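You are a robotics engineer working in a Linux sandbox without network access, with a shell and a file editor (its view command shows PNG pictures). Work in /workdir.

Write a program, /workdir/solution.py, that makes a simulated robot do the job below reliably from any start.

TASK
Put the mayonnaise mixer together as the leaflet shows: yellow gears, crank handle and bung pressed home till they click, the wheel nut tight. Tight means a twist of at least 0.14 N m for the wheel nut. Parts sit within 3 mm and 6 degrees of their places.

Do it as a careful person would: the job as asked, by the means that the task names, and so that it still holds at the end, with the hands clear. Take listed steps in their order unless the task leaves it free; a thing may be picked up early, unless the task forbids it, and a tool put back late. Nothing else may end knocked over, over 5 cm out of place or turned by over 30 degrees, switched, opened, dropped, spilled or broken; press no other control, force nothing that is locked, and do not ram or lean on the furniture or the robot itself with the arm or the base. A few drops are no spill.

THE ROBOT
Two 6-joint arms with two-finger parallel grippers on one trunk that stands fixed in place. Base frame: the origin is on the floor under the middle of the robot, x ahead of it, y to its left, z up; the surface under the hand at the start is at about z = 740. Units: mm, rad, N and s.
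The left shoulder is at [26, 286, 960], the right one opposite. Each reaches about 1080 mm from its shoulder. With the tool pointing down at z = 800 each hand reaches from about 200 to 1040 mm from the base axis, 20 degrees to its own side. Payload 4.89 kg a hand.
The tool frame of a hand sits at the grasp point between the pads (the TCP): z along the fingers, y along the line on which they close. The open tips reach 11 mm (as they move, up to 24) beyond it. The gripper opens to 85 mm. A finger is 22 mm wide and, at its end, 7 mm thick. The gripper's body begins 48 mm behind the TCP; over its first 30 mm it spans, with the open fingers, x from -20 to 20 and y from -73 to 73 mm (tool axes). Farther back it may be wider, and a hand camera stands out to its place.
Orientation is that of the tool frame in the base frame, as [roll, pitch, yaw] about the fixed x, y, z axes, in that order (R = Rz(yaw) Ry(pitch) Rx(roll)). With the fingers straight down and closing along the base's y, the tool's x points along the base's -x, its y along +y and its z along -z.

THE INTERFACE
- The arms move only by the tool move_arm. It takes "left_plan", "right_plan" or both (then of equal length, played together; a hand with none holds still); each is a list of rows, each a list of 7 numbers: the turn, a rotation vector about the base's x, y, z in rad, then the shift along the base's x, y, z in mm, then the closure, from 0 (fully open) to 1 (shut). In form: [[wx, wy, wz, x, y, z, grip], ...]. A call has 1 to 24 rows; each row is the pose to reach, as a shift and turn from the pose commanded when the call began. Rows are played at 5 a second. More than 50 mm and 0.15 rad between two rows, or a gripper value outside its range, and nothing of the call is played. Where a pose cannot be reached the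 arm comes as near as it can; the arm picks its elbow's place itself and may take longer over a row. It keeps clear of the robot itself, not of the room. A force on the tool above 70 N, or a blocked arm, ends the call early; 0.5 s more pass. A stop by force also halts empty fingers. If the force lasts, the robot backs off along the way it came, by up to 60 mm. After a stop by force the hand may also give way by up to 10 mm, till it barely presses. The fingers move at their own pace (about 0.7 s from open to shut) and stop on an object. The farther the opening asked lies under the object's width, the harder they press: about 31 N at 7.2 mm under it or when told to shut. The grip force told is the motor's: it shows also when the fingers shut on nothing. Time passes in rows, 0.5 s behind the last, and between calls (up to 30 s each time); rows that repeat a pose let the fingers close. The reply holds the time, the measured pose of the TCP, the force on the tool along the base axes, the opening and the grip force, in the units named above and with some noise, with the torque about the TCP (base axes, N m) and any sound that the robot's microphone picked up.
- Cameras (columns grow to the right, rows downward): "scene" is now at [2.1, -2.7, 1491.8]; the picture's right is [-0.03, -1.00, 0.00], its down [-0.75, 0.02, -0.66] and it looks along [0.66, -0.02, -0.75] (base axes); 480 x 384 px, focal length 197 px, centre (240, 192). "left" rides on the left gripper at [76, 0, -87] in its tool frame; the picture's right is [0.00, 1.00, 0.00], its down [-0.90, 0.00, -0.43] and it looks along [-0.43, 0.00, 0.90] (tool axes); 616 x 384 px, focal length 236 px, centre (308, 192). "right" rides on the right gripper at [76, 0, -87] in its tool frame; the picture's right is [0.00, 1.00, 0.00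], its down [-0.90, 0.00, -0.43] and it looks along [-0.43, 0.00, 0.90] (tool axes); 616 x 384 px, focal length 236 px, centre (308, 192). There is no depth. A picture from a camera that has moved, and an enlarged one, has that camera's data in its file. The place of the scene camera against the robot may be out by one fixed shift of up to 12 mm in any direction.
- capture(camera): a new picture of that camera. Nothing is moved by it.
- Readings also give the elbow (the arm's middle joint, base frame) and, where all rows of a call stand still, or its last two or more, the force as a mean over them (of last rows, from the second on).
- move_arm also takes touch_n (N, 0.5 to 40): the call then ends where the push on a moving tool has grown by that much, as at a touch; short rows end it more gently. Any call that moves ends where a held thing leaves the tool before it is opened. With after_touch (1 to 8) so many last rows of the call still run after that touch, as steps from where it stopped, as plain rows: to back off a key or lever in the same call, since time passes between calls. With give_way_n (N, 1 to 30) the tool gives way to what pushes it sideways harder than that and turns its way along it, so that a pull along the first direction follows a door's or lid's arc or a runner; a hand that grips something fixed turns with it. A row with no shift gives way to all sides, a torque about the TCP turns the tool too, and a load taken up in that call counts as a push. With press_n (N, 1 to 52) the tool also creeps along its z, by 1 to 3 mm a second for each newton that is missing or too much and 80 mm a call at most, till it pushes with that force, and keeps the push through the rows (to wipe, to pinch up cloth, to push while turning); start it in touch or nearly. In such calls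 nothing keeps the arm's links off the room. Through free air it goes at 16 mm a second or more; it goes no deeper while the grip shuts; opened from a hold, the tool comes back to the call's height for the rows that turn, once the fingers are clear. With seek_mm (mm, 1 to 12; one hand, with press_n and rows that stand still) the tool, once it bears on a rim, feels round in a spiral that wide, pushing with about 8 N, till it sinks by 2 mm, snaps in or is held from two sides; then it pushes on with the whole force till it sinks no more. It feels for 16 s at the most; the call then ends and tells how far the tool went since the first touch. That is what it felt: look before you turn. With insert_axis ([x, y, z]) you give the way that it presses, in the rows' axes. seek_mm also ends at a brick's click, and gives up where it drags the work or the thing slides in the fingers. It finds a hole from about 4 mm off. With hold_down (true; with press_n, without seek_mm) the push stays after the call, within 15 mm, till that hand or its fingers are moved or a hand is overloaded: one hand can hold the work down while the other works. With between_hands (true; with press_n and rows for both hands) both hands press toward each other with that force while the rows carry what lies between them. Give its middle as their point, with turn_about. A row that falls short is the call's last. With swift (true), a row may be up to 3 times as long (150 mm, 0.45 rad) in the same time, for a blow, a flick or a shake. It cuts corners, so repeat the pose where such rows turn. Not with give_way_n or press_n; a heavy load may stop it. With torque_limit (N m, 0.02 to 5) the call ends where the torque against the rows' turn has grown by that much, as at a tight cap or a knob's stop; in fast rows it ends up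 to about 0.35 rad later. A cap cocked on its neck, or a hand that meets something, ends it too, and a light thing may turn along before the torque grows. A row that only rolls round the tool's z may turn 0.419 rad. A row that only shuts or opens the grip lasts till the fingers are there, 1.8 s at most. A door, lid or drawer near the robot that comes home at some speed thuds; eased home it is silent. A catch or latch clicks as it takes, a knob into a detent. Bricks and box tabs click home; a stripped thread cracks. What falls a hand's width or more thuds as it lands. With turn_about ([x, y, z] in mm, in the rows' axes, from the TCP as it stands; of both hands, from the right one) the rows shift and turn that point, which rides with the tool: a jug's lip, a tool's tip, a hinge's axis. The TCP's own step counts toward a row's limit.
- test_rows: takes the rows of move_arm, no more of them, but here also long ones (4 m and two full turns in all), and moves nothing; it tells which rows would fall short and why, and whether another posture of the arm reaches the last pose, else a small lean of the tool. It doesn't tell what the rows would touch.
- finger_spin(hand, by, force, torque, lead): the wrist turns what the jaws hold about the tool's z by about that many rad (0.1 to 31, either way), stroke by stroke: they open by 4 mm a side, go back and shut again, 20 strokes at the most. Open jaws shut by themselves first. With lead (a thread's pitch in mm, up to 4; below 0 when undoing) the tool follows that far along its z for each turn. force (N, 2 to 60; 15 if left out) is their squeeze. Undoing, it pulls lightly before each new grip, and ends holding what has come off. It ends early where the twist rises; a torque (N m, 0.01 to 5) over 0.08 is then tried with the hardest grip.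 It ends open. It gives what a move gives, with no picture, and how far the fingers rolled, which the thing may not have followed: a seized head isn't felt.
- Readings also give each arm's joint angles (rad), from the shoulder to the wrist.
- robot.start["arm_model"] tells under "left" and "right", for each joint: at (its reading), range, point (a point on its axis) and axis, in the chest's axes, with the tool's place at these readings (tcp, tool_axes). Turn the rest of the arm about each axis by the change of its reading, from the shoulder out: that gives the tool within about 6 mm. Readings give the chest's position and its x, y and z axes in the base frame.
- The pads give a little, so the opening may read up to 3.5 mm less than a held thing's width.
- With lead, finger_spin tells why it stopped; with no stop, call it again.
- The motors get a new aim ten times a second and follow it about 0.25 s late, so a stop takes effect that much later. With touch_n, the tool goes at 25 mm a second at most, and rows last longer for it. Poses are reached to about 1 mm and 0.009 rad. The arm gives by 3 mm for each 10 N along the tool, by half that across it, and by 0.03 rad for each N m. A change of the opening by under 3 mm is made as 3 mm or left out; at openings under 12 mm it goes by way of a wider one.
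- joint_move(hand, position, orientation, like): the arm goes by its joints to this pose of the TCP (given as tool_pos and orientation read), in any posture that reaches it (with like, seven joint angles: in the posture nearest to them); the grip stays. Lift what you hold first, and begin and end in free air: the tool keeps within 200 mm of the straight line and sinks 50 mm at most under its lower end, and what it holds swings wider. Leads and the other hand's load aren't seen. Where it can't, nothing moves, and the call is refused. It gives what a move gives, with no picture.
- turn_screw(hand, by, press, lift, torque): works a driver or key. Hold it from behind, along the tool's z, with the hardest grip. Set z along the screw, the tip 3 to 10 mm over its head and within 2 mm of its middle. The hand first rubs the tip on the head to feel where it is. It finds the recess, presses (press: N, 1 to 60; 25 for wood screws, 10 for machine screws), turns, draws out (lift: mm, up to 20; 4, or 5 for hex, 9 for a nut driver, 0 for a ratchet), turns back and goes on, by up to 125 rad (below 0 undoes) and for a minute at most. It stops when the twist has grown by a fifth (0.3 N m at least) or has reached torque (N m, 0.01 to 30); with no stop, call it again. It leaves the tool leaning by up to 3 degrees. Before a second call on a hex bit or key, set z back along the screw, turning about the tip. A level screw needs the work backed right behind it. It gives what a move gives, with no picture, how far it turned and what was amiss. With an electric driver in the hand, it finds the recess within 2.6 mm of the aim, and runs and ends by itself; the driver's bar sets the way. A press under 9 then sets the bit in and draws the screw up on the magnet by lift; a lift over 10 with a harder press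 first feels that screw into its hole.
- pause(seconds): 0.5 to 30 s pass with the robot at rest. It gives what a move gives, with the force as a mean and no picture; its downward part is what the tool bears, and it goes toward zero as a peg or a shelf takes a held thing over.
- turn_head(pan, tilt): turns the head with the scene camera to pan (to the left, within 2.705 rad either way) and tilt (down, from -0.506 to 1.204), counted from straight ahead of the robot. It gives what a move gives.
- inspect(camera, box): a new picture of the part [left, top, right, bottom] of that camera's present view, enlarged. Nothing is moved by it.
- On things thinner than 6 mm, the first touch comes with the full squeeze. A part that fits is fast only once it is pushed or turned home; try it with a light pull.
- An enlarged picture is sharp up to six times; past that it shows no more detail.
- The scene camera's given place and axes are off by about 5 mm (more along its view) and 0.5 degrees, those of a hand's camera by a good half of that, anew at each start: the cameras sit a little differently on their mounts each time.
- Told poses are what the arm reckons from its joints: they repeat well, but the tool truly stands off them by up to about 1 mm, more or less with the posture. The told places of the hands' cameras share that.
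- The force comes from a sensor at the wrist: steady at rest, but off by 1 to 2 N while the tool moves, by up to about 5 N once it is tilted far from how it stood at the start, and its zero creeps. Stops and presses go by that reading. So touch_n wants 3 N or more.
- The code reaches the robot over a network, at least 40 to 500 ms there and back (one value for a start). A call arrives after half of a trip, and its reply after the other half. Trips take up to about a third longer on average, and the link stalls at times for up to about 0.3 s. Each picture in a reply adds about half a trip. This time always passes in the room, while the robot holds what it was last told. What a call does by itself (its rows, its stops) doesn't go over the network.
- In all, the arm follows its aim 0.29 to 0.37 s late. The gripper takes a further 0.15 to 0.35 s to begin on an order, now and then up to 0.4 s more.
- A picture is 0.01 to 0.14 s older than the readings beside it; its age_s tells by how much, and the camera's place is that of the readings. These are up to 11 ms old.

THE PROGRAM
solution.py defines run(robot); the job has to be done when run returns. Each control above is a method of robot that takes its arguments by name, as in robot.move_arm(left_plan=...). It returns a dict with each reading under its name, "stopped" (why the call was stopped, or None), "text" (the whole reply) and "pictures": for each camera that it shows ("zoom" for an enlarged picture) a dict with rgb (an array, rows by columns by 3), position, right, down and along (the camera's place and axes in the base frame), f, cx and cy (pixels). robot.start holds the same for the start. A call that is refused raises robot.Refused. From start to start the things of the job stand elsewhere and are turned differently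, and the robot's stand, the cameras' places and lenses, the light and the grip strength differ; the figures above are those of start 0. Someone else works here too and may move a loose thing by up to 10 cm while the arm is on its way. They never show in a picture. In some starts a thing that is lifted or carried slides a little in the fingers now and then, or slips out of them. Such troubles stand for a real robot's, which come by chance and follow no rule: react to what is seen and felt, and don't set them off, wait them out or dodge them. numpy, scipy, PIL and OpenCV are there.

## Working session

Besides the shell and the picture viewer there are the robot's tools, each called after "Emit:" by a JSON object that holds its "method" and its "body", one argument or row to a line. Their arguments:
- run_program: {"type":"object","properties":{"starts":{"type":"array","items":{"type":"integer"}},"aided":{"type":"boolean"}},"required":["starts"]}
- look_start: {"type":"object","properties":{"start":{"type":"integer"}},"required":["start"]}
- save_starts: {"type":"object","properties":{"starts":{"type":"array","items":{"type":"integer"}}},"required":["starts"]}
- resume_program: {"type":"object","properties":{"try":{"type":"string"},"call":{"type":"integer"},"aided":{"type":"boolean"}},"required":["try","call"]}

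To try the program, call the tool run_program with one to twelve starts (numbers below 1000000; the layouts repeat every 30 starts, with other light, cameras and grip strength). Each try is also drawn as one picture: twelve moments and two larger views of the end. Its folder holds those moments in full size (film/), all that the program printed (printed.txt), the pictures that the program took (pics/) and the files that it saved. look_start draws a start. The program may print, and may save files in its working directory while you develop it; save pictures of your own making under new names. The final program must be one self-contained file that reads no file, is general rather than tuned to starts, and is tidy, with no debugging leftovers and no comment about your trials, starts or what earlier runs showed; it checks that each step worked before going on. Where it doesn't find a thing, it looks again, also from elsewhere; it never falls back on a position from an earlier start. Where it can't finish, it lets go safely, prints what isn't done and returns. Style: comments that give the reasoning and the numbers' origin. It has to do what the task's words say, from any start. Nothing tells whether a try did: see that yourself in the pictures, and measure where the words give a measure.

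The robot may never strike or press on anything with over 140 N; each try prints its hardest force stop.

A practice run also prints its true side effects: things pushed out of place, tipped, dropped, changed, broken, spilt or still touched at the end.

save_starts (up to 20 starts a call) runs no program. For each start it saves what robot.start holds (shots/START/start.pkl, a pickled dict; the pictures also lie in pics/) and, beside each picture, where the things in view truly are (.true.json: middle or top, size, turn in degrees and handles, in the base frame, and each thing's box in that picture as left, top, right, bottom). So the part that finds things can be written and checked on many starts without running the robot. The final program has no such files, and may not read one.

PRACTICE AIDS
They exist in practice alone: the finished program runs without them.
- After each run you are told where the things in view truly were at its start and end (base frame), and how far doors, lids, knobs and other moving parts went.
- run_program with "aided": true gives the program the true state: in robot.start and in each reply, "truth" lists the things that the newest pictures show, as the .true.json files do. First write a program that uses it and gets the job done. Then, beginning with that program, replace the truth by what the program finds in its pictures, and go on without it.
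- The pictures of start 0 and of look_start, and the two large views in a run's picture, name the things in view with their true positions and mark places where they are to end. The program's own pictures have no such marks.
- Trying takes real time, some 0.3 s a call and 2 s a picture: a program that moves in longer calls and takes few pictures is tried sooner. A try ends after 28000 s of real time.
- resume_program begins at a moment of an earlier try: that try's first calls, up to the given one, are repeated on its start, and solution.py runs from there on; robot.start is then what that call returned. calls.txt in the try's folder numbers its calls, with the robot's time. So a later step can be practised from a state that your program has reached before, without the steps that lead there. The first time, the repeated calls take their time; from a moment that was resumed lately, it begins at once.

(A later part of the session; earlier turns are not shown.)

```bash
cd /workdir; cat src/d_vision.py src/e_hand.py
```

```text
# ------------------------------------------------------------------ pictures

class View:
    """A hand camera's picture, with the place of that camera and of its gripper."""

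    def __init__(self, picture, mount, tool, opening):
        self.rgb = np.asarray(picture["rgb"], np.float32)
        self.f, self.centre = picture["f"], np.array([picture["cx"], picture["cy"]]) - 0.5
        axes = np.column_stack([picture[key] for key in ("right", "down", "along")])
        self.told = pose_of(picture["position"], axes=Rotation.from_matrix(axes).as_matrix())
        self.camera = self.told @ mount
        self.gripper, self.tips = (gripper(opening), tool), apply(tool, [0, 0, fingertip(opening)])
        self.smooth = cv2.GaussianBlur(self.rgb, (0, 0), 0.8)
        self.fields, self.colours = {}, {}
        self.blind = np.zeros(self.rgb.shape[:2], np.uint8)
        for block in self.gripper[0]:
            corners = spots(*zip(np.maximum(block.low - 2, [-99, -99, -60]), block.high + 2))
            cv2.fillConvexPoly(self.blind, cv2.convexHull(self.project(apply(tool, corners)).astype(np.int32)), 1)

    @property
    def eye(self):
        return self.camera[:3, 3]

    def project(self, points):
        local = (points - self.eye) @ self.camera[:3, :3]
        return self.centre + self.f * local[..., :2] / np.maximum(local[..., 2:], 1.0)

    def shows(self, points):
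        """Whether the points lie within the picture and, if they are below the fingertips, not behind the gripper."""
        pixels = self.project(points)
        within = np.all((pixels > 3) & (pixels < np.array(self.blind.shape[::-1]) - 4), axis=-1)
        return within & ((self.read(self.blind, pixels) == 0) | (points[..., 2] > self.tips[2] - 30))

    def scale(self, point):
        """Pixels for each mm at that point."""
        return self.f / max((point - self.eye) @ self.camera[:3, 2], 1.0)

    def read(self, image, pixels):
        column = np.clip(np.rint(pixels[..., 0]).astype(int), 0, image.shape[1] - 1)
        row = np.clip(np.rint(pixels[..., 1]).astype(int), 0, image.shape[0] - 1)
        return image[row, column]

    def coloured(self, colour, points):
        """The share of the points (last axis but one) that show this colour.

        Ratios of the channels don't change with the light's strength; the bounds lie midway
        between the parts and the wood or the grey trays, with room for a colour cast of 0.1.
        """
        if not self.colours:
            red, green, blue = np.moveaxis(np.log(self.smooth + 4), 2, 0)
            red, blue = red - green, blue - green
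            light = self.smooth.mean(axis=2)
            light /= cv2.blur(light, (101, 101)) + 1
            grey = (np.abs(red) < 0.16) & (np.abs(blue) < 0.35)
            blur = 1.2 * self.scale(points.reshape(-1, 3)[0])
            busy = cv2.GaussianBlur(np.abs(self.edge_field(0)) ** 2, (0, 0), blur)
            self.colours = {"busy": busy > 0.12, "calm": busy < 0.12, "bare": (busy < 0.12) & grey,
                            "yellow": (blue < -0.7) & (red > 0) & (red < 0.55), "red": red > 0.6,
                            "blue": blue - red > 0.28, "green": (red < -0.27) & (blue < -0.25),
                            "cool": red < 0.08, "grey": grey, "pale": grey & (light > 0.85),
                            "dark": (light < 0.75) & (np.abs(red) < 0.25) & (np.abs(blue) < 0.3)}
        return (self.read(self.colours[colour], self.project(points)) & self.shows(points)).mean(axis=-1)

    def edge_field(self, slack):
        """At each pixel the edge's doubled angle as a complex number, of size 1 for a clear edge.

        Contrast counts against the brightness nearby, so that shade and sun weigh alike, and
        grain of any direction averages out. Edges are widened by `slack` pixels.
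        """
        slack = round(2 * slack) / 2 if slack >= 0.75 else 0
        if 0 not in self.fields:
            image = cv2.GaussianBlur(self.rgb, (0, 0), 1.1)
            level = cv2.GaussianBlur(self.rgb.mean(axis=2), (0, 0), 3)[..., None] + 25
            slope = (cv2.Sobel(image, cv2.CV_32F, 1, 0) + 1j * cv2.Sobel(image, cv2.CV_32F, 0, 1)) / (8 * level)
            field = (slope ** 2).mean(axis=2)
            self.fields[0] = field / (np.abs(field) + 0.016 ** 2)  # 1.6 % a pixel is twice the grain
        if slack not in self.fields:
            real, imaginary = (cv2.GaussianBlur(np.ascontiguousarray(part), (0, 0), slack)
                               for part in (self.fields[0].real, self.fields[0].imag))
            field = (real + 1j * imaginary) * np.hypot(1, slack / 1.8)
            self.fields[slack] = field / np.maximum(np.abs(field), 1)
        return self.fields[slack]

    def edges_of(self, bodies, others=(), gap=1.2):
        """Those edges of the bodies that this picture should show: points and directions, in the base frame."""
        points, along = edges_from(self.eye, bodies, gap)
        keep = self.shows(points)
        keep[keep] = ~hidden(points[keep], self.eye, [self.gripper, *bodies, *others])
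        return points[keep], along[keep]

    def normals(self, points, along):
        way = unit(self.project(points + 0.1 * along) - self.project(points))
        return way[..., ::-1] * [1, -1]

    def agreement(self, points, along, slack):
        """How well edges of the picture lie on these (1: all do); leading axes hold rival poses."""
        normal = self.normals(points, along)
        wanted = (normal[..., 0] - 1j * normal[..., 1]) ** 2
        found = self.read(self.edge_field(slack), self.project(points))
        return ((found * wanted).real * self.shows(points)).mean(axis=-1)

    def misfits(self, points, along, reach):
        """For each point: the offset in pixels to the best edge within reach, that edge's weight,
        and the pixels that the point goes toward it for each mm along the base axes."""
        pixels, normal = self.project(points), self.normals(points, along)
        offsets = np.arange(-np.ceil(reach) - 1.5, np.ceil(reach) + 1.6, 0.5)
        profile = 0
        for aside in (-1.5, 0, 1.5):
            places = (pixels + aside * normal[:, ::-1] * [1, -1])[:, None] + offsets[:, None] * normal[:, None]
            profile = profile + cv2.remap(self.smooth, places.astype(np.float32), None, cv2.INTER_CUBIC,
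                                          borderMode=cv2.BORDER_REPLICATE) / 3
        slope = np.sqrt(((profile[:, 2:] - profile[:, :-2]) ** 2).mean(axis=2))
        slope /= profile.mean(axis=(1, 2))[:, None] + 25
        before, peak, after, offsets = slope[:, :-2], slope[:, 1:-1], slope[:, 2:], offsets[2:-2]
        strength = np.where((peak >= before) & (peak > after), peak ** 2 / (peak ** 2 + 0.03 ** 2), 0)
        best = np.arange(len(points)), (strength * np.exp(-(offsets / reach) ** 2)).argmax(axis=1)
        bend = np.minimum(before[best] - 2 * peak[best] + after[best], -1e-9)
        offset = offsets[best[1]] + 0.25 * np.clip((before[best] - after[best]) / bend, -1, 1)
        gain = np.stack([((self.project(points + step) - self.project(points - step)) * normal).sum(axis=1)
                         for step in 0.5 * np.eye(3)], axis=1)
        return offset, strength[best] / (1 + (offset / (0.4 * reach)) ** 2), gain


def edges_from(eye, bodies, gap):
    """The bodies' edges as points and directions, about `gap` apart as the eye sees them."""
    points, along = [], []
    for solids, pose in bodies:
        local = np.vstack([edge for solid in solids for edge in solid.edges(apply(inverse(pose), eye), gap)])
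        points.append(apply(pose, local[:, :3]))
        along.append(local[:, 3:] @ pose[:3, :3].T)
    points, along = np.vstack(points), np.vstack(along)
    seen_length = np.cumsum(np.linalg.norm(np.cross(along, unit(eye - points)), axis=1))
    keep = np.diff(np.floor(seen_length), prepend=-1) > 0
    return points[keep], along[keep]


def carried(moves, points, along):
    """Edges after a move, or after each of many."""
    turns = np.swapaxes(moves[..., :3, :3], -1, -2)
    return points @ turns + moves[..., None, :3, 3], along @ turns


def moved(move, bodies):
    return [(solids, move @ pose) for solids, pose in bodies]


def thinned(points, along, count):
    keep = np.unique(np.linspace(0, len(points) - 1, count).astype(int))
    return points[keep], along[keep]


# ------------------------------------------------------------------ finding things

FEWEST_EDGES = 25  # with fewer edge points in sight a thing counts as not seen


def scan(sights, frame, leeway):
    """The best step on ever finer grids, along those axes where the edges may be off by over 1 mm.

    A sight is a view with the points and directions of the edges that it should show.
    """
    sights = [(view, *thinned(points, along, 300)) for view, points, along in sights]
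    points = sights[0][1]
    squares = (apply(inverse(frame), points) ** 2).mean(axis=0)
    lever = np.concatenate([np.ones(3), np.sqrt(squares.sum() - squares)])
    step, span = np.zeros(6), leeway * lever
    while (span > 1).any():
        wide = span > 1
        pitch = max(0.6, (np.prod(2 * span[wide]) / 2500) ** (1 / wide.sum()))
        counts = (span / pitch).astype(int) * wide
        trials = step + np.array(list(itertools.product(*(range(-n, n + 1) for n in counts)))) * pitch / lever
        slack = 0.55 * pitch * sights[0][0].scale(points.mean(axis=0))
        scores = np.concatenate([agreement(sights, moves_in(frame, trials[k:k + 100]), slack)
                                 for k in range(0, len(trials), 100)])  # in batches, to spare memory
        step = trials[np.argmax(scores - 0.01 * ((trials / leeway) ** 2).sum(axis=1))]
        span = np.minimum(span, pitch if counts.any() else 0)
    return step


def agreement(sights, moves, slack):
    return np.mean([view.agreement(*carried(moves, points, along), slack) for view, points, along in sights], axis=0)


def locate(views, bodies, frame, leeway, others=()):
    """The move that lays the bodies on their edges in the views, and how well they then agree.

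    The leeway tells how far they may be off, along and about the frame's axes (two standard deviations).
    """
    leeway = np.maximum(leeway, 1e-5)
    sights = [(view, *view.edges_of(bodies, others)) for view in views]
    if any(len(points) < FEWEST_EDGES for _, points, _ in sights):
        return np.eye(4), 0.0
    step = scan(sights, frame, leeway)
    move = moves_in(frame, step)
    sights = [(view, *carried(inverse(move), *view.edges_of(moved(move, bodies), others))) for view in views]
    if any(len(points) < FEWEST_EDGES for _, points, _ in sights):
        return np.eye(4), 0.0
    for reach in (1.3, 1.0, 0.7, 0.7, 0.7):
        stiffness, pull = np.diag(4 / leeway ** 2), -4 * step / leeway ** 2
        for view, points, along in sights:
            points, along = carried(move, points, along)
            scale = view.scale(points.mean(axis=0))
            offset, weight, gain = view.misfits(points, along, max(2.0, reach * scale))
            # An edge is good to 0.2 mm and 0.4 pixels, and ten neighbouring points err alike.
            weight = weight / (10 * ((0.2 * scale) ** 2 + 0.4 ** 2))
            pivot = (move @ frame)[:3, 3]
            levers = np.hstack([gain @ frame[:3, :3], np.cross(points - pivot, gain) @ frame[:3, :3]])
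            stiffness += levers.T @ (levers * weight[:, None])
            pull += levers.T @ (weight * offset)
        step = step + np.linalg.solve(stiffness, pull)
        move = moves_in(frame, step)
    return move, float(agreement(sights, move, 0.25 * view.scale(points.mean(axis=0))))


def paintwork(view, kind, poses):
    """How far the picture has the kind's colours where it would have them at each of these poses."""
    return np.min([view.coloured(colour, carried(poses, points, points)[0])
                    for colour, points in kind.paint.items()], axis=0)


def truest_turn(view, kind, pose, others=()):
    """Of the turns at which the thing looks nearly the same, the one that the view speaks for.

    Each edge point speaks for a turn or against it, so that one which merely puts its telling
    feature out of sight gains nothing. Where the view doesn't tell, the pose stays as it is.
    """
    rivals = [pose @ pose_of(yaw=yaw) for yaw in np.arange(0, kind.period - 0.01, kind.likeness)]
    edges = [view.edges_of([(kind.solids, rival)], others) for rival in rivals]
    counts = np.array([len(points) for points, _ in edges])
    if counts.min() < FEWEST_EDGES:
        return pose
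    evidence = (np.array([view.agreement(*edge, 1) for edge in edges]) - 0.3) * counts / counts.max()
    evidence += [0.2 * paintwork(view, kind, rival) for rival in rivals]
    evidence[0] += 0.04  # the wheel's pin, the least such feature, counts 0.08; chance up to 0.03
    EVIDENCE[:] = [evidence]  #D
    return rivals[evidence.argmax()]


def standing(view, kind, guess, reach, others=()):
    """The pose of a thing that stands upright within reach of the guess, and how well its edges agree."""
    pose, score, solids = guess, 0.0, [*kind.solids, *kind.holder]
    for spin in (0.25 if kind.large else kind.likeness / 2, kind.likeness / 20):
        frame = pose @ inverse(kind.rest)
        move, score = locate([view], [(solids, pose)], frame, (reach, reach, 0, 0, 0, spin), others)
        pose, reach = move @ pose, 1.0
        if score and kind.period > kind.likeness:
            pose = truest_turn(view, kind, pose, others)
    return pose, score


def search(view, kind, centre, span, taken=(), others=()):
    """Where things of this kind may stand within span of the centre: (merit, pose), the likeliest first.

    The merit is the edges' agreement and up to 0.3 more for the colours.
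    Places with the wrong colours drop out at once, and so do those taken, given as (middle, radius).
    """
    solids = [*kind.solids, *kind.holder]
    pitch, spin = (4.0, 0.09) if kind.large else (2.0, 3.6 / kind.size[0])
    yaws = np.arange(0, kind.period if kind.large else max(kind.likeness, 0.01), spin)
    tile = 64  # over this width the outline that the eye sees hardly changes
    inner = spots(*[np.arange(0, tile, pitch) - tile / 2] * 2, [0])
    steps = np.arange(-np.ceil(span / tile - 0.5), np.ceil(span / tile - 0.5) + 1) * tile
    rough = []
    for middle in spots(centre[0] + steps, centre[1] + steps, [kind.floor]):
        places = middle + inner
        for place, radius in taken:
            places = places[np.linalg.norm(places[:, :2] - place, axis=1) > radius]
        for yaw in yaws if view.shows(places).any() else ():
            poses = np.tile(pose_of(yaw=yaw) @ kind.rest, (len(places), 1, 1))
            poses[:, :3, 3] += places
            paint = paintwork(view, kind, poses)
            if paint.max() > 0.5:
                poses, paint = poses[paint > 0.5], paint[paint > 0.5]
                eye = apply(inverse(pose_of(middle, yaw) @ kind.rest), view.eye)
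                points, along = thinned(*edges_from(eye, [(solids, np.eye(4))], 2.0), 150)
                seen = ~hidden(points, eye, [(solids, np.eye(4))])
                merit = 0.3 * paint + view.agreement(*carried(poses, points[seen], along[seen]),
                                                     0.55 * pitch * view.scale(middle))
                rough.append((merit.max(), poses[merit.argmax()]))
    found = []
    for _, guess in distinct(rough)[:4]:
        pose, score = standing(view, kind, guess, pitch + 2, others)
        points = edges_from(view.eye, [(solids, pose)], 4.0)[0]
        in_sight = np.mean(view.shows(points) & ~hidden(points, view.eye, others))
        found.append((score * np.sqrt(in_sight) + 0.3 * paintwork(view, kind, pose), pose))
    return distinct(found)


def freely(views, kind, guess, lean, others=()):
    """The pose of a part that may be off the guess in every way, from views from two sides, and how well it agrees."""
    pose, score = guess, 0.0
    rough = (6, 6, max(6, kind.size[1] / 5), lean, lean, 0)
    for leeway in (rough, (1.5, 1.5, 1.5, lean / 3, lean / 3, kind.likeness / 2)):
        move, score = locate(views, [(kind.solids, pose)], pose @ pose_of([0, 0, kind.size[1] / 2]), leeway, others)
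        pose = move @ pose
    return truest_turn(views[-1], kind, pose, others) if kind.period > kind.likeness else pose, score


def distinct(finds):
    """Of finds (merit, pose) the best at each place, in order of merit."""
    kept = []
    for merit, pose in sorted(finds, key=lambda find: -find[0]):
        if all(apart(pose, other) > 15 for _, other in kept):
            kept.append((merit, pose))
    return kept


def true_mount(views, bodies, frame, others=()):
    """How the camera truly sits against its told place, from views of something that stood still.

    A wrong mount puts the thing elsewhere in each view; the right one makes them all agree.
    Gives the mount, the move of the bodies and the largest misfit of a view, in mm.
    """
    def take(values):  # the mount counts in units of the errors that the task states: 3 mm and 0.3 degrees
        mount = moves_in(np.eye(4), values[:6] * [3, 3, 3, 0.005, 0.005, 0.005])
        for view in views:
            view.camera = view.told @ mount
        return mount, moves_in(frame, [values[6], values[7], 0, 0, 0, values[8] / 60])

    def misfits(values):
        move = take(values)[1]
        return [((view.project(apply(move, points)) - pixels) * normal).sum(axis=1)
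                for view, points, pixels, normal in marks]

    values = np.zeros(9)
    for leeways in ([(16, 16, 0, 0, 0, 0.05), (2, 2, 9, 0, 0, 0.01)], [(1, 1, 1, 0, 0, 0.01)]):
        marks = []
        for view in views:
            move = take(values)[1]
            for leeway in leeways:
                move = locate([view], moved(move, bodies), move @ frame, leeway, others)[0] @ move
            points, along = view.edges_of(moved(move, bodies), others)
            if len(points) < FEWEST_EDGES:
                return np.eye(4), np.eye(4), np.inf
            offset, weight, _ = view.misfits(points, along, 2.5)
            normal = view.normals(points, along)
            marks.append((view, apply(inverse(move), points), view.project(points) + normal * offset[:, None],
                          normal * np.sqrt(weight)[:, None] / view.scale(frame[:3, 3])))
        values = least_squares(lambda trial: np.concatenate([*misfits(trial), 2 * trial[:6]]), values).x
    return *take(values), max(float(np.sqrt(np.mean(misfit ** 2))) for misfit in misfits(values))


# ------------------------------------------------------------------ the hands

DOWN = pose_of(axes=np.diag([-1.0, 1.0, -1.0]))
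WIDE = 85.0
WRIST_LENGTH = 242.0  # from the TCP back to the axis of joint 6, by the arm's model
MOST_HEADING = 2.3  # the wrist turns 3.05 rad either way, and the arm's own swing takes up to 0.7 of that


class Trouble(Exception):
    """The job can't go on."""


class Slipped(Exception):
    """What a hand held has left its fingers."""


def pointing_down(position, heading=0.0):
    """A tool pose; at heading 0 the fingers close along y and the camera is on the robot's side."""
    return pose_of(position, heading) @ DOWN


def heading_of(tool):
    return yaw_of(tool @ DOWN)


class Hand:
    """One arm with its gripper and camera."""

    def __init__(self, robot, side):
        self.robot, self.side = robot, side
        self.inward = 1 if side == "right" else -1  # the sign of y toward the other arm, its mirror image
        self.mount = np.eye(4)  # the camera's true place against its told one
        self.clicked = False
        self.load, self.load_width = None, 0.0  # the thing in its fingers
        self.take(robot.start)
        self.closure = float(np.clip(1 - self.opening / WIDE, 0, 1))
        self.lens = View(robot.start["pictures"][side], self.mount, self.pose, self.opening)
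        self.lens_place = inverse(self.pose) @ self.lens.told

    def take(self, reply):
        self.pose = pose_of(reply[self.side + "_tool_pos"],
                            axes=Rotation.from_euler("xyz", reply[self.side + "_orientation"]).as_matrix())
        self.opening, self.joints = reply[self.side + "_width"], list(reply[self.side + "_joint angles"])
        self.stopped = reply["stopped"]
        self.clicked |= "snap" in reply["text"]
        self.reply = reply  #D
        if (self.stopped and "force on the tool changed" not in self.stopped) or "heard" in reply["text"]: log("    !", self.side, (self.stopped or "")[:170], [x for x in reply["text"].split("\n") if "heard" in x], self.pose[:3, 3], self.opening, "t", reply["time_s"])  #D
        if self.load:
            self.load.pose = self.pose @ self.load.held
            if self.opening < max(self.load_width - 5, 1):  # the pads give 3.5 mm at most
                self.load = None
                raise Slipped("a part slipped out of the fingers")

    def play(self, steps, **options):
        """Plays steps (turn, shift); tells whether they ran to their end."""
        rows = [[*map(float, step), self.closure] for step in steps]
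        self.take(self.robot.move_arm(**{self.side + "_plan": rows}, **options))
        return not self.stopped

    def shift(self, way, twist=(0, 0, 0), pace=40.0, **options):
        """Goes this far, at `pace` mm a row, and comes to rest; tells whether it got there."""
        whole = np.concatenate([twist, way])
        count = int(max(1, np.ceil(np.linalg.norm(way) / pace), np.ceil(np.linalg.norm(twist) / 0.13)))
        for done in range(0, count, 23):
            steps = [whole * (k + 1) / count for k in range(min(23, count - done))]
            if not self.play(steps + steps[-1:], **options):
                return False
        return True

    def move(self, goal, **options):
        return self.shift(goal[:3, 3] - self.pose[:3, 3], turn_between(self.pose, goal), **options)

    def rise(self, way):
        """Straight up: gently out of whatever it is in, then briskly."""
        self.shift(min(way, 25) * UP, pace=8)
        if way > 25:
            self.shift((way - 25) * UP)

    def travel(self, goal, height):
        """Up to that height at least, across, and over the goal; the wrist turns by way of heading 0."""
        if self.pose[2, 3] < height - 3:
            self.shift((height - self.pose[2, 3]) * UP)
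        legs = [shifted(goal, max(0.0, height - goal[2, 3]) * UP)]
        start, end = heading_of(self.pose), heading_of(goal)
        if abs(end - start) > 2.5:
            legs.insert(0, pointing_down((self.pose[:3, 3] + legs[0][:3, 3]) / 2, (start + end) / 2))
        for leg in legs:
            if not self.move(leg) and not self.move(leg, pace=20, touch_n=10):
                raise Trouble(f"the {self.side} arm was stopped on its way: {self.stopped}")

    def swing(self, start, posture, angles):
        """From that pose and posture, turns joint 6 alone to these angles in turn: the tool swings inward and up."""
        axis = self.inward * pose_of(yaw=self.inward * posture[0])[:3, 0]
        wrist = pose_of(apply(start, [0, 0, -WRIST_LENGTH]))
        for angle in angles:
            goal = moves_in(wrist, [0, 0, 0, *(angle * axis)]) @ start
            self.take(self.robot.joint_move(
                hand=self.side, position=goal[:3, 3].tolist(), like=[*posture[:5], posture[5] - angle, posture[6]],
                orientation=Rotation.from_matrix(goal[:3, :3]).as_euler("xyz").tolist()))
            log("  swing", self.side, self.pose[:3, 3], self.pose[:3, 2], self.pose[:3, 0], np.array(self.joints), self.reply[self.side + "_elbow"], self.reply["time_s"])  #D
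            if self.stopped:
                raise Trouble(f"the {self.side} arm was stopped on its way: {self.stopped}")

    def steer(self, point, goal, heights):
        """Brings a point of the tool frame down to these heights over the goal in turn; tells whether it met nothing.

        The joints have about 0.5 mm of slack. Mending the miss only while going down keeps that
        slack on one side, and mending it in part keeps the tool from swinging to and fro.
        """
        for height in heights:
            miss = goal + height * UP - apply(self.pose, point)
            if np.hypot(*miss[:2]) < 1.5:
                miss[:2] *= 0.7
            if not self.shift(miss, pace=5, touch_n=6):
                return False
        return True

    def feel_down(self, way):
        """Down till it touches, by this much at most. The first 6 mm, where a rim may be met, are the
        slowest, since a stop takes a quarter of a second."""
        if self.shift(-6 * UP, pace=1.5, touch_n=4) and way > 6:
            self.shift((6 - way) * UP, pace=3, touch_n=4)

    def open(self, opening):
        self.closure = float(np.clip(1 - opening / WIDE, 0, 1))
        self.load = None
        self.play([np.zeros(6)])

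    def hold(self, thing):
        """Takes note that the thing, as it is now, goes with the hand."""
        self.load, self.load_width, thing.held = thing, self.opening, inverse(self.pose) @ thing.pose

    def press(self, force):
        """Pushes along the fingers for about two seconds."""
        self.play([np.zeros(6)] * 12, press_n=force)

    def spin(self, angle, torque):
        """Turns what is between the fingers along a thread of 1 mm; gives how far they rolled."""
        self.load = None
        reply = self.robot.finger_spin(hand=self.side, by=angle, force=20, torque=torque, lead=float(np.sign(angle)))
        self.take(reply)
        log("  spin", self.pose[:3, 3], round(heading_of(self.pose), 2), reply["fingers rolled"], self.opening, reply[self.side + "_wrist_torque"])  #D
        return abs(reply["fingers rolled"])

    def look(self, point=None, size=0.0):
        """The camera's view, or an enlarged one that is `size` mm high at the point."""
        if point is None:
            reply = self.robot.capture(camera=self.side)
        else:
            self.lens.camera = self.pose @ self.lens_place @ self.mount
            whole = np.array(self.lens.blind.shape[::-1])
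            half = whole / 2 * np.clip(size * self.lens.scale(point) / whole[1], 1 / 6, 1)
            middle = np.clip(self.lens.project(point), half, whole - half)
            box = [round(float(edge)) for edge in (*(middle - half), *(middle + half))]
            reply = self.robot.inspect(camera=self.side, box=box)
        self.clicked |= "snap" in reply["text"]
        view = View(reply["pictures"][self.side if point is None else "zoom"], self.mount, self.pose, self.opening)
        keep_view(view, reply["pictures"][self.side if point is None else "zoom"], self)  #D
        if "heard" in reply["text"]: log("    ! look", reply["text"][-80:])  #D
        return view

    def look_at_grip(self, kind):
        below = fingertip(kind.width) + kind.grip[2] - kind.size[1] / 2
        return self.look(apply(self.pose, [0, 0, below]), 55 + max(kind.size[0], 0.45 * kind.size[1]))

    @property
    def pads(self):
        """The frame between the ends of the pads, where a part can pivot."""
        return self.pose @ pose_of([0, 0, fingertip(self.opening) - 8])
```

```bash
cd /workdir; sed -n 1,400p src/f_job.py
```

```text
# ------------------------------------------------------------------ the job

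LOOKOUT = 1120.0  # from this height a hand's camera sees a whole tray
LEAFLET = 850.0   # beyond this x the leaflet may stand, so no doubtful find there is followed up
SEEN = 0.3        # edges agree to 0.4 ... 0.9 with a thing that is there, and to 0.25 at most by chance
# Where a part is tried again when it meets a rim: mm along the tool's x and y, and a turn for gear teeth.
# One camera judges x worst, since a shift along its line of sight hardly shows.
RETRIES = ((0, 0, 0), (0, 0, 0), (1.2, 0, 0), (-1.2, 0, 0), (0, 1.1, 0.07), (0, -1.1, -0.07), (2.3, 0, 0), (-2.3, 0, 0),
           (1.2, 1.2, -0.07), (-1.2, -1.2, 0.07), (1.2, -1.2, 0.14), (-1.2, 1.2, -0.14))
THREAD = 5.9  # mm, and as many turns, from where the nut rests on its post to where it is tight
MEETING = (400.0, 0.0, 1170.0)  # where one hand gives a part to the other: even an upturned wrist clears the table
TIGHT = 0.2   # N m: safely over the 0.14 asked, and too little to turn the jar on its pad


@dataclass(eq=False)
class Thing:
    kind: Kind
    pose: np.ndarray
    seated: bool = False
    held: np.ndarray = None  # its pose in the tool frame while it is gripped
    home: np.ndarray = None  # where it stood before
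    fell: bool = False

    @property
    def body(self):
        return self.kind.solids, self.pose

    @property
    def middle(self):
        return apply(self.pose, [0, 0, self.kind.size[1] / 2])

    def height_over(self, place):
        return self.pose[2, 3] - place[2, 3]


@dataclass
class Seat:
    """A part's place on its mate."""
    mate: Thing
    offset: tuple
    meshes: Thing = None  # the gear whose teeth it has to fit


def grasp_of(kind, pose, skew):
    """The tool's pose for gripping a part that stands so."""
    return pose @ pointing_down(np.add(kind.grip, fingertip(kind.width) * UP), skew)


def ruled_out(failures):
    """Of the places where a close look has shown no such thing, those where it has done so twice."""
    return [pose for pose in failures if sum(apart(pose, other) < 8 for other in failures) > 1]


def turns_of(kind):
    """The turns that leave a part as good as unturned."""
    return [pose_of(yaw=yaw) for yaw in np.arange(0, 2 * np.pi - 0.01, kind.period or np.pi / 36)]


class Job:
    def __init__(self, robot):
        self.left, self.right = Hand(robot, "left"), Hand(robot, "right")
        self.things, self.beaters = [], []
        self.jar = self.lid = None  # the lid counts here once it is on
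        self.steps = ["first beater", "second beater", "lid", "first gear", "second gear", "crank wheel",
                      "wheel nut", "crank handle", "bung", "dripper", "needle"]

    def assemble(self):
        left, right = self.left, self.right
        self.park(right)
        lid = self.find(left, LID, self.survey(left, (670, 340), enlarged=False))
        self.calibrate(left, lid)
        views = self.survey(left, lid.pose[:2, 3] - (90, 0))
        beaters = self.beaters = [self.find(left, BEATER, views) for _ in SOCKETS]
        self.find_jar(left)
        for beater, x in zip(beaters, SOCKETS):
            self.build_in(left, beater, Seat(self.jar, (x, 0, 16)))
        self.build_in(left, lid, Seat(self.jar, (0, 0, 86)))
        self.lid = lid
        self.park(left)

        self.calibrate(right, lid)
        views = self.survey(right, (660, -290))
        # The plain parts come last, when the places of the coloured ones are ruled out.
        first, second, wheel, dripper, bung, needle, handle, nut = (
            self.find(right, kind, views) for kind in (GEAR, GEAR, WHEEL, DRIPPER, BUNG, NEEDLE, HANDLE, NUT))
        self.things += [Thing(GEAR_TRAY, pose) for _, pose in self.finds(GEAR_TRAY, views)[:1]]
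        self.build_in(right, first, Seat(beaters[0], (0, 0, 87)))
        self.build_in(right, second, Seat(beaters[1], (0, 0, 87), meshes=first))
        self.build_in(right, wheel, Seat(lid, (POST, 0, 16), meshes=second))
        self.build_in(right, nut, Seat(lid, (POST, 0, 37.7 + THREAD)))
        self.build_in(right, handle, Seat(wheel, (PIN, 0, 12)))
        self.build_in(right, bung, Seat(lid, (*BUNG_HOLE, 4)))
        self.build_in(right, dripper, Seat(lid, (*DRIPPER_HOLE, 2)))
        self.build_in(right, needle, Seat(dripper, (0, 0, 8)))
        self.park(right)

    def build_in(self, hand, thing, seat):
        log(self.steps[0].upper())  #D
        for _ in range(4):
            try:
                holder = self.pick(hand, thing, seat)
                self.set_in(holder, thing, seat)
                thing.seated = self.finish(holder, thing)
            except Slipped:  # it is looked for first where it fell, which may be its seat
                log("  SLIPPED", thing.pose[:3, 3])  #D
                place = self.seat_pose(thing.kind, seat)
                below = pose_of([*thing.middle[:2], thing.kind.floor], yaw_of(thing.pose))
                thing.pose, thing.fell = place if apart(below, place) < 10 else below, True
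            self.park(self.other(hand))
            if thing.seated:
                self.steps.pop(0)
                return
        raise Trouble(f"the {thing.kind.name} would not stay in its place")

    def other(self, hand):
        return self.left if hand is self.right else self.right

    def withdraw(self):
        """Puts back what a hand still holds, and takes both hands out of the way."""
        for hand in (self.left, self.right):
            thing = hand.load
            if thing:
                self.travel(hand, thing.home @ inverse(thing.held))
                hand.steer(thing.held[:3, 3], thing.home[:3, 3], (35, 25))
                hand.feel_down(thing.height_over(thing.home) + 4)
                hand.open(hand.opening + 10)
            self.park(hand)

    # -------------------------------------------------------------- keeping clear

    def bodies(self, but=()):
        return [thing.body for thing in self.things if thing not in but]

    def clear_height(self, hand):
        """The TCP's height at which the fingers and their load pass over everything."""
        tops = [thing.pose[2, 3] + thing.kind.size[1] for thing in self.things if thing is not hand.load]
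        hanging = max(hand.load.held[2, 3] if hand.load else 0, fingertip(hand.opening))
        return max(tops + [TRAY + BEATER.size[1]]) + 35 + hanging

    def rise_clear(self, hand):
        if self.clear_height(hand) > hand.pose[2, 3] + 3:
            hand.rise(self.clear_height(hand) - hand.pose[2, 3])

    def travel(self, hand, goal):
        hand.travel(goal, self.clear_height(hand))

    def park(self, hand):
        place = pointing_down([520, -400 * hand.inward, LOOKOUT])
        if not np.allclose(hand.pose, place, atol=[0.02, 0.02, 0.02, 3]):
            self.travel(hand, place)

    def awkwardness(self, thing, tools, opening, barred=()):
        """For each of the tool's poses at the thing: how near other things come, how far the wrist is turned,
        and how near it is to the barred headings, at which a grip has failed."""
        points = edges_from(tools[0][:3, 3] + 900 * UP, self.bodies(but=[thing]), 2.5)[0]
        costs = []
        for tool in tools:
            local = apply(inverse(tool), points)
            room = min(block.distance(local).min() for block in [*gripper(opening), WRIST])
            heading = heading_of(tool)
            costs.append(max(0.0, 7 - room) ** 2 + 2 * heading ** 2 + 1000 * (abs(heading) > MOST_HEADING)
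                         + sum(30 * max(0.0, 1 - abs(wrap(heading - failed))) for failed in barred))
        return np.array(costs)

    # -------------------------------------------------------------- looking for things

    def survey(self, hand, centre, enlarged=True):
        """Views of the table round the centre, as (view, middle, span): a whole one, then six enlarged."""
        centre = np.clip(centre, (520, -480), (700, 480))
        self.travel(hand, pointing_down([centre[0] - 60, centre[1], LOOKOUT]))
        hand.open(WIDE)
        middles = [centre + shift for shift in itertools.product((-130, 0, 130), (-100, 100))] if enlarged else []
        return [(hand.look(), centre, 220)] + [(hand.look(np.array([*m, TRAY + 25]), 170), m, 130) for m in middles]

    def finds(self, kind, views, but=None, wrong=()):
        """The likely places of this kind in the views, other than those that are taken or known to be wrong."""
        taken = [(thing.pose[:2, 3], 0.7 * (thing.kind.size[0] + kind.size[0])) for thing in self.things
                 if thing is not but and GEAR_TRAY not in (kind, thing.kind)]
        taken += [(pose[:2, 3], 8) for pose in wrong]
        found = [find for view, middle, span in (views[:1] if kind.large else views[1:])
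                 for find in search(view, kind, middle, span, taken, self.bodies(but=[but]))]
        log("  finds", kind.name, [(round(m, 2), p[:2, 3].round()) for m, p in distinct(found)[:3]])  #D
        return [(merit, pose) for merit, pose in distinct(found)
                if merit > (kind.least + 0.12 if pose[0, 3] < LEAFLET else kind.sure)]

    def seek(self, hand, kind, views, but=None, wrong=()):
        """The best place of this kind in the views and, while that is doubtful, in new ones from round about."""
        centre, found = views[0][1], self.finds(kind, views, but, wrong)
        for shift in ((70, -60), (-70, 60), (0, 180), (0, -180)):
            if found and found[0][0] > kind.sure:
                break
            views = self.survey(hand, centre + shift, enlarged=not kind.large)
            found = distinct(found + self.finds(kind, views, but, wrong))
        if not found:
            raise Trouble(f"the {kind.name} is nowhere to be seen standing")
        return found[0][1]

    def find(self, hand, kind, views):
        self.things.append(Thing(kind, self.seek(hand, kind, views)))
        return self.things[-1]

    def find_again(self, hand, thing, wrong=()):
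        views = self.survey(hand, thing.pose[:2, 3], enlarged=not thing.kind.large)
        thing.pose = self.seek(hand, thing.kind, views, thing, wrong)

    def confirm(self, hand, thing, tool):
        """Looks at the thing from this pose of the tool; tells whether it stands about where it was thought to."""
        self.travel(hand, tool)
        hand.move(tool)
        view = hand.look(thing.middle, 60 + 1.4 * max(thing.kind.size))
        pose, score = standing(view, thing.kind, thing.pose, 10, self.bodies(but=[thing]))
        log("  confirm", thing.kind.name, round(score, 2), (pose - thing.pose)[:3, 3], round(np.degrees(yaw_of(pose)), 1), np.sort(EVIDENCE[0])[-2:] if thing.kind.period > 2 and EVIDENCE else "")  #D
        if score >= thing.kind.least:
            thing.pose = pose
        return score >= thing.kind.least

    def find_jar(self, hand):
        jar = self.jar = self.find(hand, JAR, self.survey(hand, (660, 0), enlarged=False))
        jar.seated, wrong = True, []
        for heading in (0, -0.8, 0.8, 0):
            if self.confirm(hand, jar, pointing_down([*jar.pose[:2, 3], 980], heading) @ pose_of([-50, 0, 0])):
                return
            wrong.append(jar.pose)
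            self.find_again(hand, jar, ruled_out(wrong))
        raise Trouble("the jar can't be made out")

    def calibrate(self, hand, thing):
        """Finds how the hand's camera truly sits, from five views of the lid or jar with the wrist turned to and fro."""
        for _ in range(3):
            hand.open(WIDE)
            views = []
            for heading, height in ((1.57, 120), (1.57, 210), (0, 160), (-1.57, 210), (-1.57, 120)):
                self.travel(hand, pointing_down(thing.middle + height * UP, heading) @ pose_of([-25, 0, 0]))
                views.append(hand.look(thing.middle, 170))
            mount, move, misfit = true_mount(views, [thing.body], thing.pose, self.bodies(but=[thing]))
            log("calib", hand.side, mount[:3, 3], 1000 * turn_between(np.eye(4), mount), (move @ thing.pose - thing.pose)[:2, 3], round(misfit, 2))  #D
            if misfit < 0.5:  # views of a thing that stood still agree to 0.2 or 0.3 mm
                hand.mount = mount
                self.carry_along(thing, move)
                return
            if thing.seated:
                self.find_mixer(hand)
            else:
                self.find_again(hand, thing)
        raise Trouble(f"the {hand.side} camera's views of the {thing.kind.name} don't agree")

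    def carry_along(self, thing, move):
        """Takes note that the thing has moved, and with it all that is built together with it."""
        for other in self.things:
            if other is thing or (thing.seated and other.seated):
                other.pose = move @ other.pose

    def fit_mixer(self, view, reach, shift=(0, 0, 0)):
        """The mixer's move, within reach of the shift, that agrees best with the view, and how well it does.

        Once the lid is on, the jar is left out: little of it shows, and it is the lid's holes that count.
        """
        shown = [thing for thing in self.things if thing.seated and not (self.lid and thing is self.jar)]
        start = pose_of(shift)
        move, score = locate([view], moved(start, [thing.body for thing in shown]), start @ (self.lid or self.jar).pose,
                             (reach, reach, 0, 0, 0, reach / 70), self.bodies(but=shown))
        log("  mixer", round(score, 2), (move @ start @ (self.lid or self.jar).pose - (self.lid or self.jar).pose)[:2, 3], round(np.degrees(yaw_of(move)), 2))  #D
        return move @ start, score

    def find_mixer(self, hand):
        """Looks for the mixer from higher up and from either side, as far as someone may have moved it."""
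        finds, middle = [], (self.lid or self.jar).middle
        for aside in (0, 130, -130):
            self.travel(hand, pointing_down([middle[0], middle[1] + aside, 1060]))
            view = hand.look(middle, 330)
            finds += [self.fit_mixer(view, 25, shift) for shift in spots(*[(-80, -40, 0, 40, 80)] * 2, [0])]
        move, score = max(finds, key=lambda find: find[1])
        if score < SEEN:
            raise Trouble("the mixer is nowhere to be seen")
        self.carry_along(self.jar, move)

    # -------------------------------------------------------------- picking up

    def best_skew(self, thing, seat, barred):
        """The gripper's turn against the part that has most room, both where it stands and where it goes."""
        kind = thing.kind
        skews = np.arange(-36, 36) * np.pi / 36
        skews = skews[np.abs(wrap(skews, np.pi)) <= kind.skew + 1e-6]
        grasps = [grasp_of(kind, thing.pose, skew) for skew in skews]
        costs = self.awkwardness(thing, grasps, kind.width + 18, barred)
        if kind.period > 1:  # with a finer period the part goes in at whatever heading is best there
            place = self.seat_pose(kind, seat)
            costs += np.min([self.awkwardness(thing, [grasp_of(kind, place @ again, skew) for skew in skews],
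                                              kind.width + 10) for again in turns_of(kind)], axis=0)
        return skews[costs.argmin()]

    def pick(self, hand, thing, seat):
        """Grips the part and lifts it; gives the hand that holds it. A further try is made from another side."""
        kind, failures = thing.kind, []
        for _ in range(10):
            self.rise_clear(hand)
            hand.open(kind.width + 18)
            barred = [heading for pose, heading in failures if apart(pose, thing.pose) < 6]
            skew = self.best_skew(thing, seat, barred)
            grasp = grasp_of(kind, thing.pose, skew)
            if not self.confirm(hand, thing, shifted(grasp, 90 * UP)):
                if thing.fell and kind.name in FALLS:
                    return self.retrieve(hand, thing, seat)
                failures.append((thing.pose, heading_of(grasp)))
                self.find_again(hand, thing, ruled_out([pose for pose, _ in failures]))
                continue
            skew = self.best_skew(thing, seat, barred)
            if abs(heading_of(grasp_of(kind, thing.pose, skew)) - heading_of(grasp)) > 0.5:
                continue
            if self.grip(hand, thing, skew):
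                hand.rise(30)
                return hand
            failures.append((thing.pose, heading_of(grasp)))
        raise Trouble(f"the {kind.name} could not be gripped")

    def grip(self, hand, thing, skew):
        """Comes down round the part and shuts the fingers; tells whether they hold it."""
        kind, others = thing.kind, self.bodies(but=[thing])
        grasp = grasp_of(kind, thing.pose, skew)
        hand.move(shifted(grasp, (hand.pose[2, 3] - grasp[2, 3]) * UP))
        if not hand.steer(np.zeros(3), grasp[:3, 3], (12, 0)):
            log("  BUMPED", hand.pose[2, 3] - grasp[2, 3])  #D
            return False
        # Someone may have moved it while the hand came down.
        pose, score = standing(hand.look_at_grip(kind), kind, thing.pose, 2.5, others)
        log("  pre", round(score, 2), (pose - thing.pose)[:2, 3], round(np.degrees(yaw_of(pose)), 1), "heading", round(heading_of(hand.pose), 2), "off", (inverse(hand.pose) @ grasp_of(kind, pose, skew))[:3, 3])  #D
        if score < kind.least or apart(pose, thing.pose) > 2.5 or abs(yaw_of(inverse(thing.pose) @ pose)) > 0.25:
            return False
        thing.pose = thing.home = pose
        miss = grasp_of(kind, pose, skew)[:3, 3] - hand.pose[:3, 3]
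        if np.linalg.norm(miss) > 1:
            hand.shift(miss, touch_n=6)
        hand.open(0)
        if abs(hand.opening - kind.width) > 4:
            log("  WIDTH", hand.opening)  #D
            hand.open(kind.width + 18)
            return False
        # The jaws centre it, but it still stands on its foot: so its height is known.
        move, score = locate([hand.look_at_grip(kind)], [thing.body], hand.pads,
                             (1.5, 2.5, 0.2, 0.02, 0.02, 0.1 * bool(kind.period)), [*others, (kind.holder, pose)])
        thing.pose = move @ pose
        hand.hold(thing)
        log("  gripped", round(score, 2), hand.opening, thing.held[:3, 3], hand.reply[hand.side + "_grip_force"])  #D
        return True

    def check_grip(self, hand, view):
        """Measures anew how the part sits in the fingers; tells whether it sits as it did.

        The pads let it slide down and along them, tilt between them and, where it is round, roll.
        For a small part a fit that is that free is less exact, so it only counts where it agrees clearly better.
        """
        thing = hand.load
        roll, others = 0.03 if thing.kind.large else min(thing.kind.likeness / 2, 0.25), self.bodies(but=[thing])
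        slide = max(14, thing.kind.size[1] / 4.5)
        firm, firm_score = locate([view], [thing.body], hand.pads, (1, 1, 0.2, 0.02, 0.01, min(roll, 0.03)), others)
        free, free_score = locate([view], [thing.body], hand.pads, (6, 1, slide, 0.02, 0.22, roll), others)
        slid = free_score > firm_score + (-0.02 if thing.kind.large else 0.08)
        log("  grip", round(firm_score, 2), round(free_score, 2), *[np.concatenate([(inverse(hand.pose) @ m @ thing.pose - thing.held)[:3, 3], np.degrees(hand.pose[:3, :3].T @ turn_between(np.eye(4), m))]) for m in (firm, free)], "SLID" * (free_score > firm_score + 0.08))  #D
        if max(firm_score, free_score) < SEEN:
            return False
        before, thing.pose = thing.pose, (free if slid else firm) @ thing.pose
        thing.held = inverse(hand.pose) @ thing.pose
        return not slid or (np.linalg.norm((thing.pose - before)[:3, 3]) < 1.5
                            and np.linalg.norm(turn_between(before, thing.pose)) < 0.01)

    # -------------------------------------------------------------- parts that have fallen

    def retrieve(self, hand, thing, seat):
        """Picks up a part however it lies; gives the hand that then holds it in the usual way."""
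        if thing.kind.holder:
            thing.kind = replace(thing.kind, holder=())
        barred = []
        for _ in range(4):
            self.find_fallen(hand, thing)
            if tilt_of(thing.pose) > 0.6:
                if self.grip_foot(hand, thing, barred):
                    return self.hand_over(hand, thing, seat)
            elif self.grip_anew(hand, thing, seat, barred):
                hand.rise(30)
                return hand
            barred.append(heading_of(hand.pose))
            self.rise_clear(hand)
        raise Trouble(f"the fallen {thing.kind.name} could not be gripped")

    def find_fallen(self, hand, thing):
        kind = thing.kind
        reversal = pose_of([0, 0, kind.size[1]], axes=turn([0, np.pi, 0]))  # from afar its two ends look much alike
        for shift in ((0, 0), (0, -250), (0, 250)):
            views = self.survey(hand, thing.middle[:2] + shift)
            finds = [find for tilt in FALLS[kind.name].tilts for find in self.finds(lying(kind, tilt), views, thing)]
            for _, place in distinct(finds)[:3]:
                near = [place] + [pose for _, pose in finds if 0 < apart(pose, place) < kind.size[1] + 10]
                if self.measure(hand, thing, near + [place @ reversal], 0.35):
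                    return
        raise Trouble(f"the fallen {kind.name} is nowhere to be seen")

    def measure(self, hand, thing, guesses, lean):
        """Looks from two sides how the part lies; tells whether it is near one of the guessed poses."""
```

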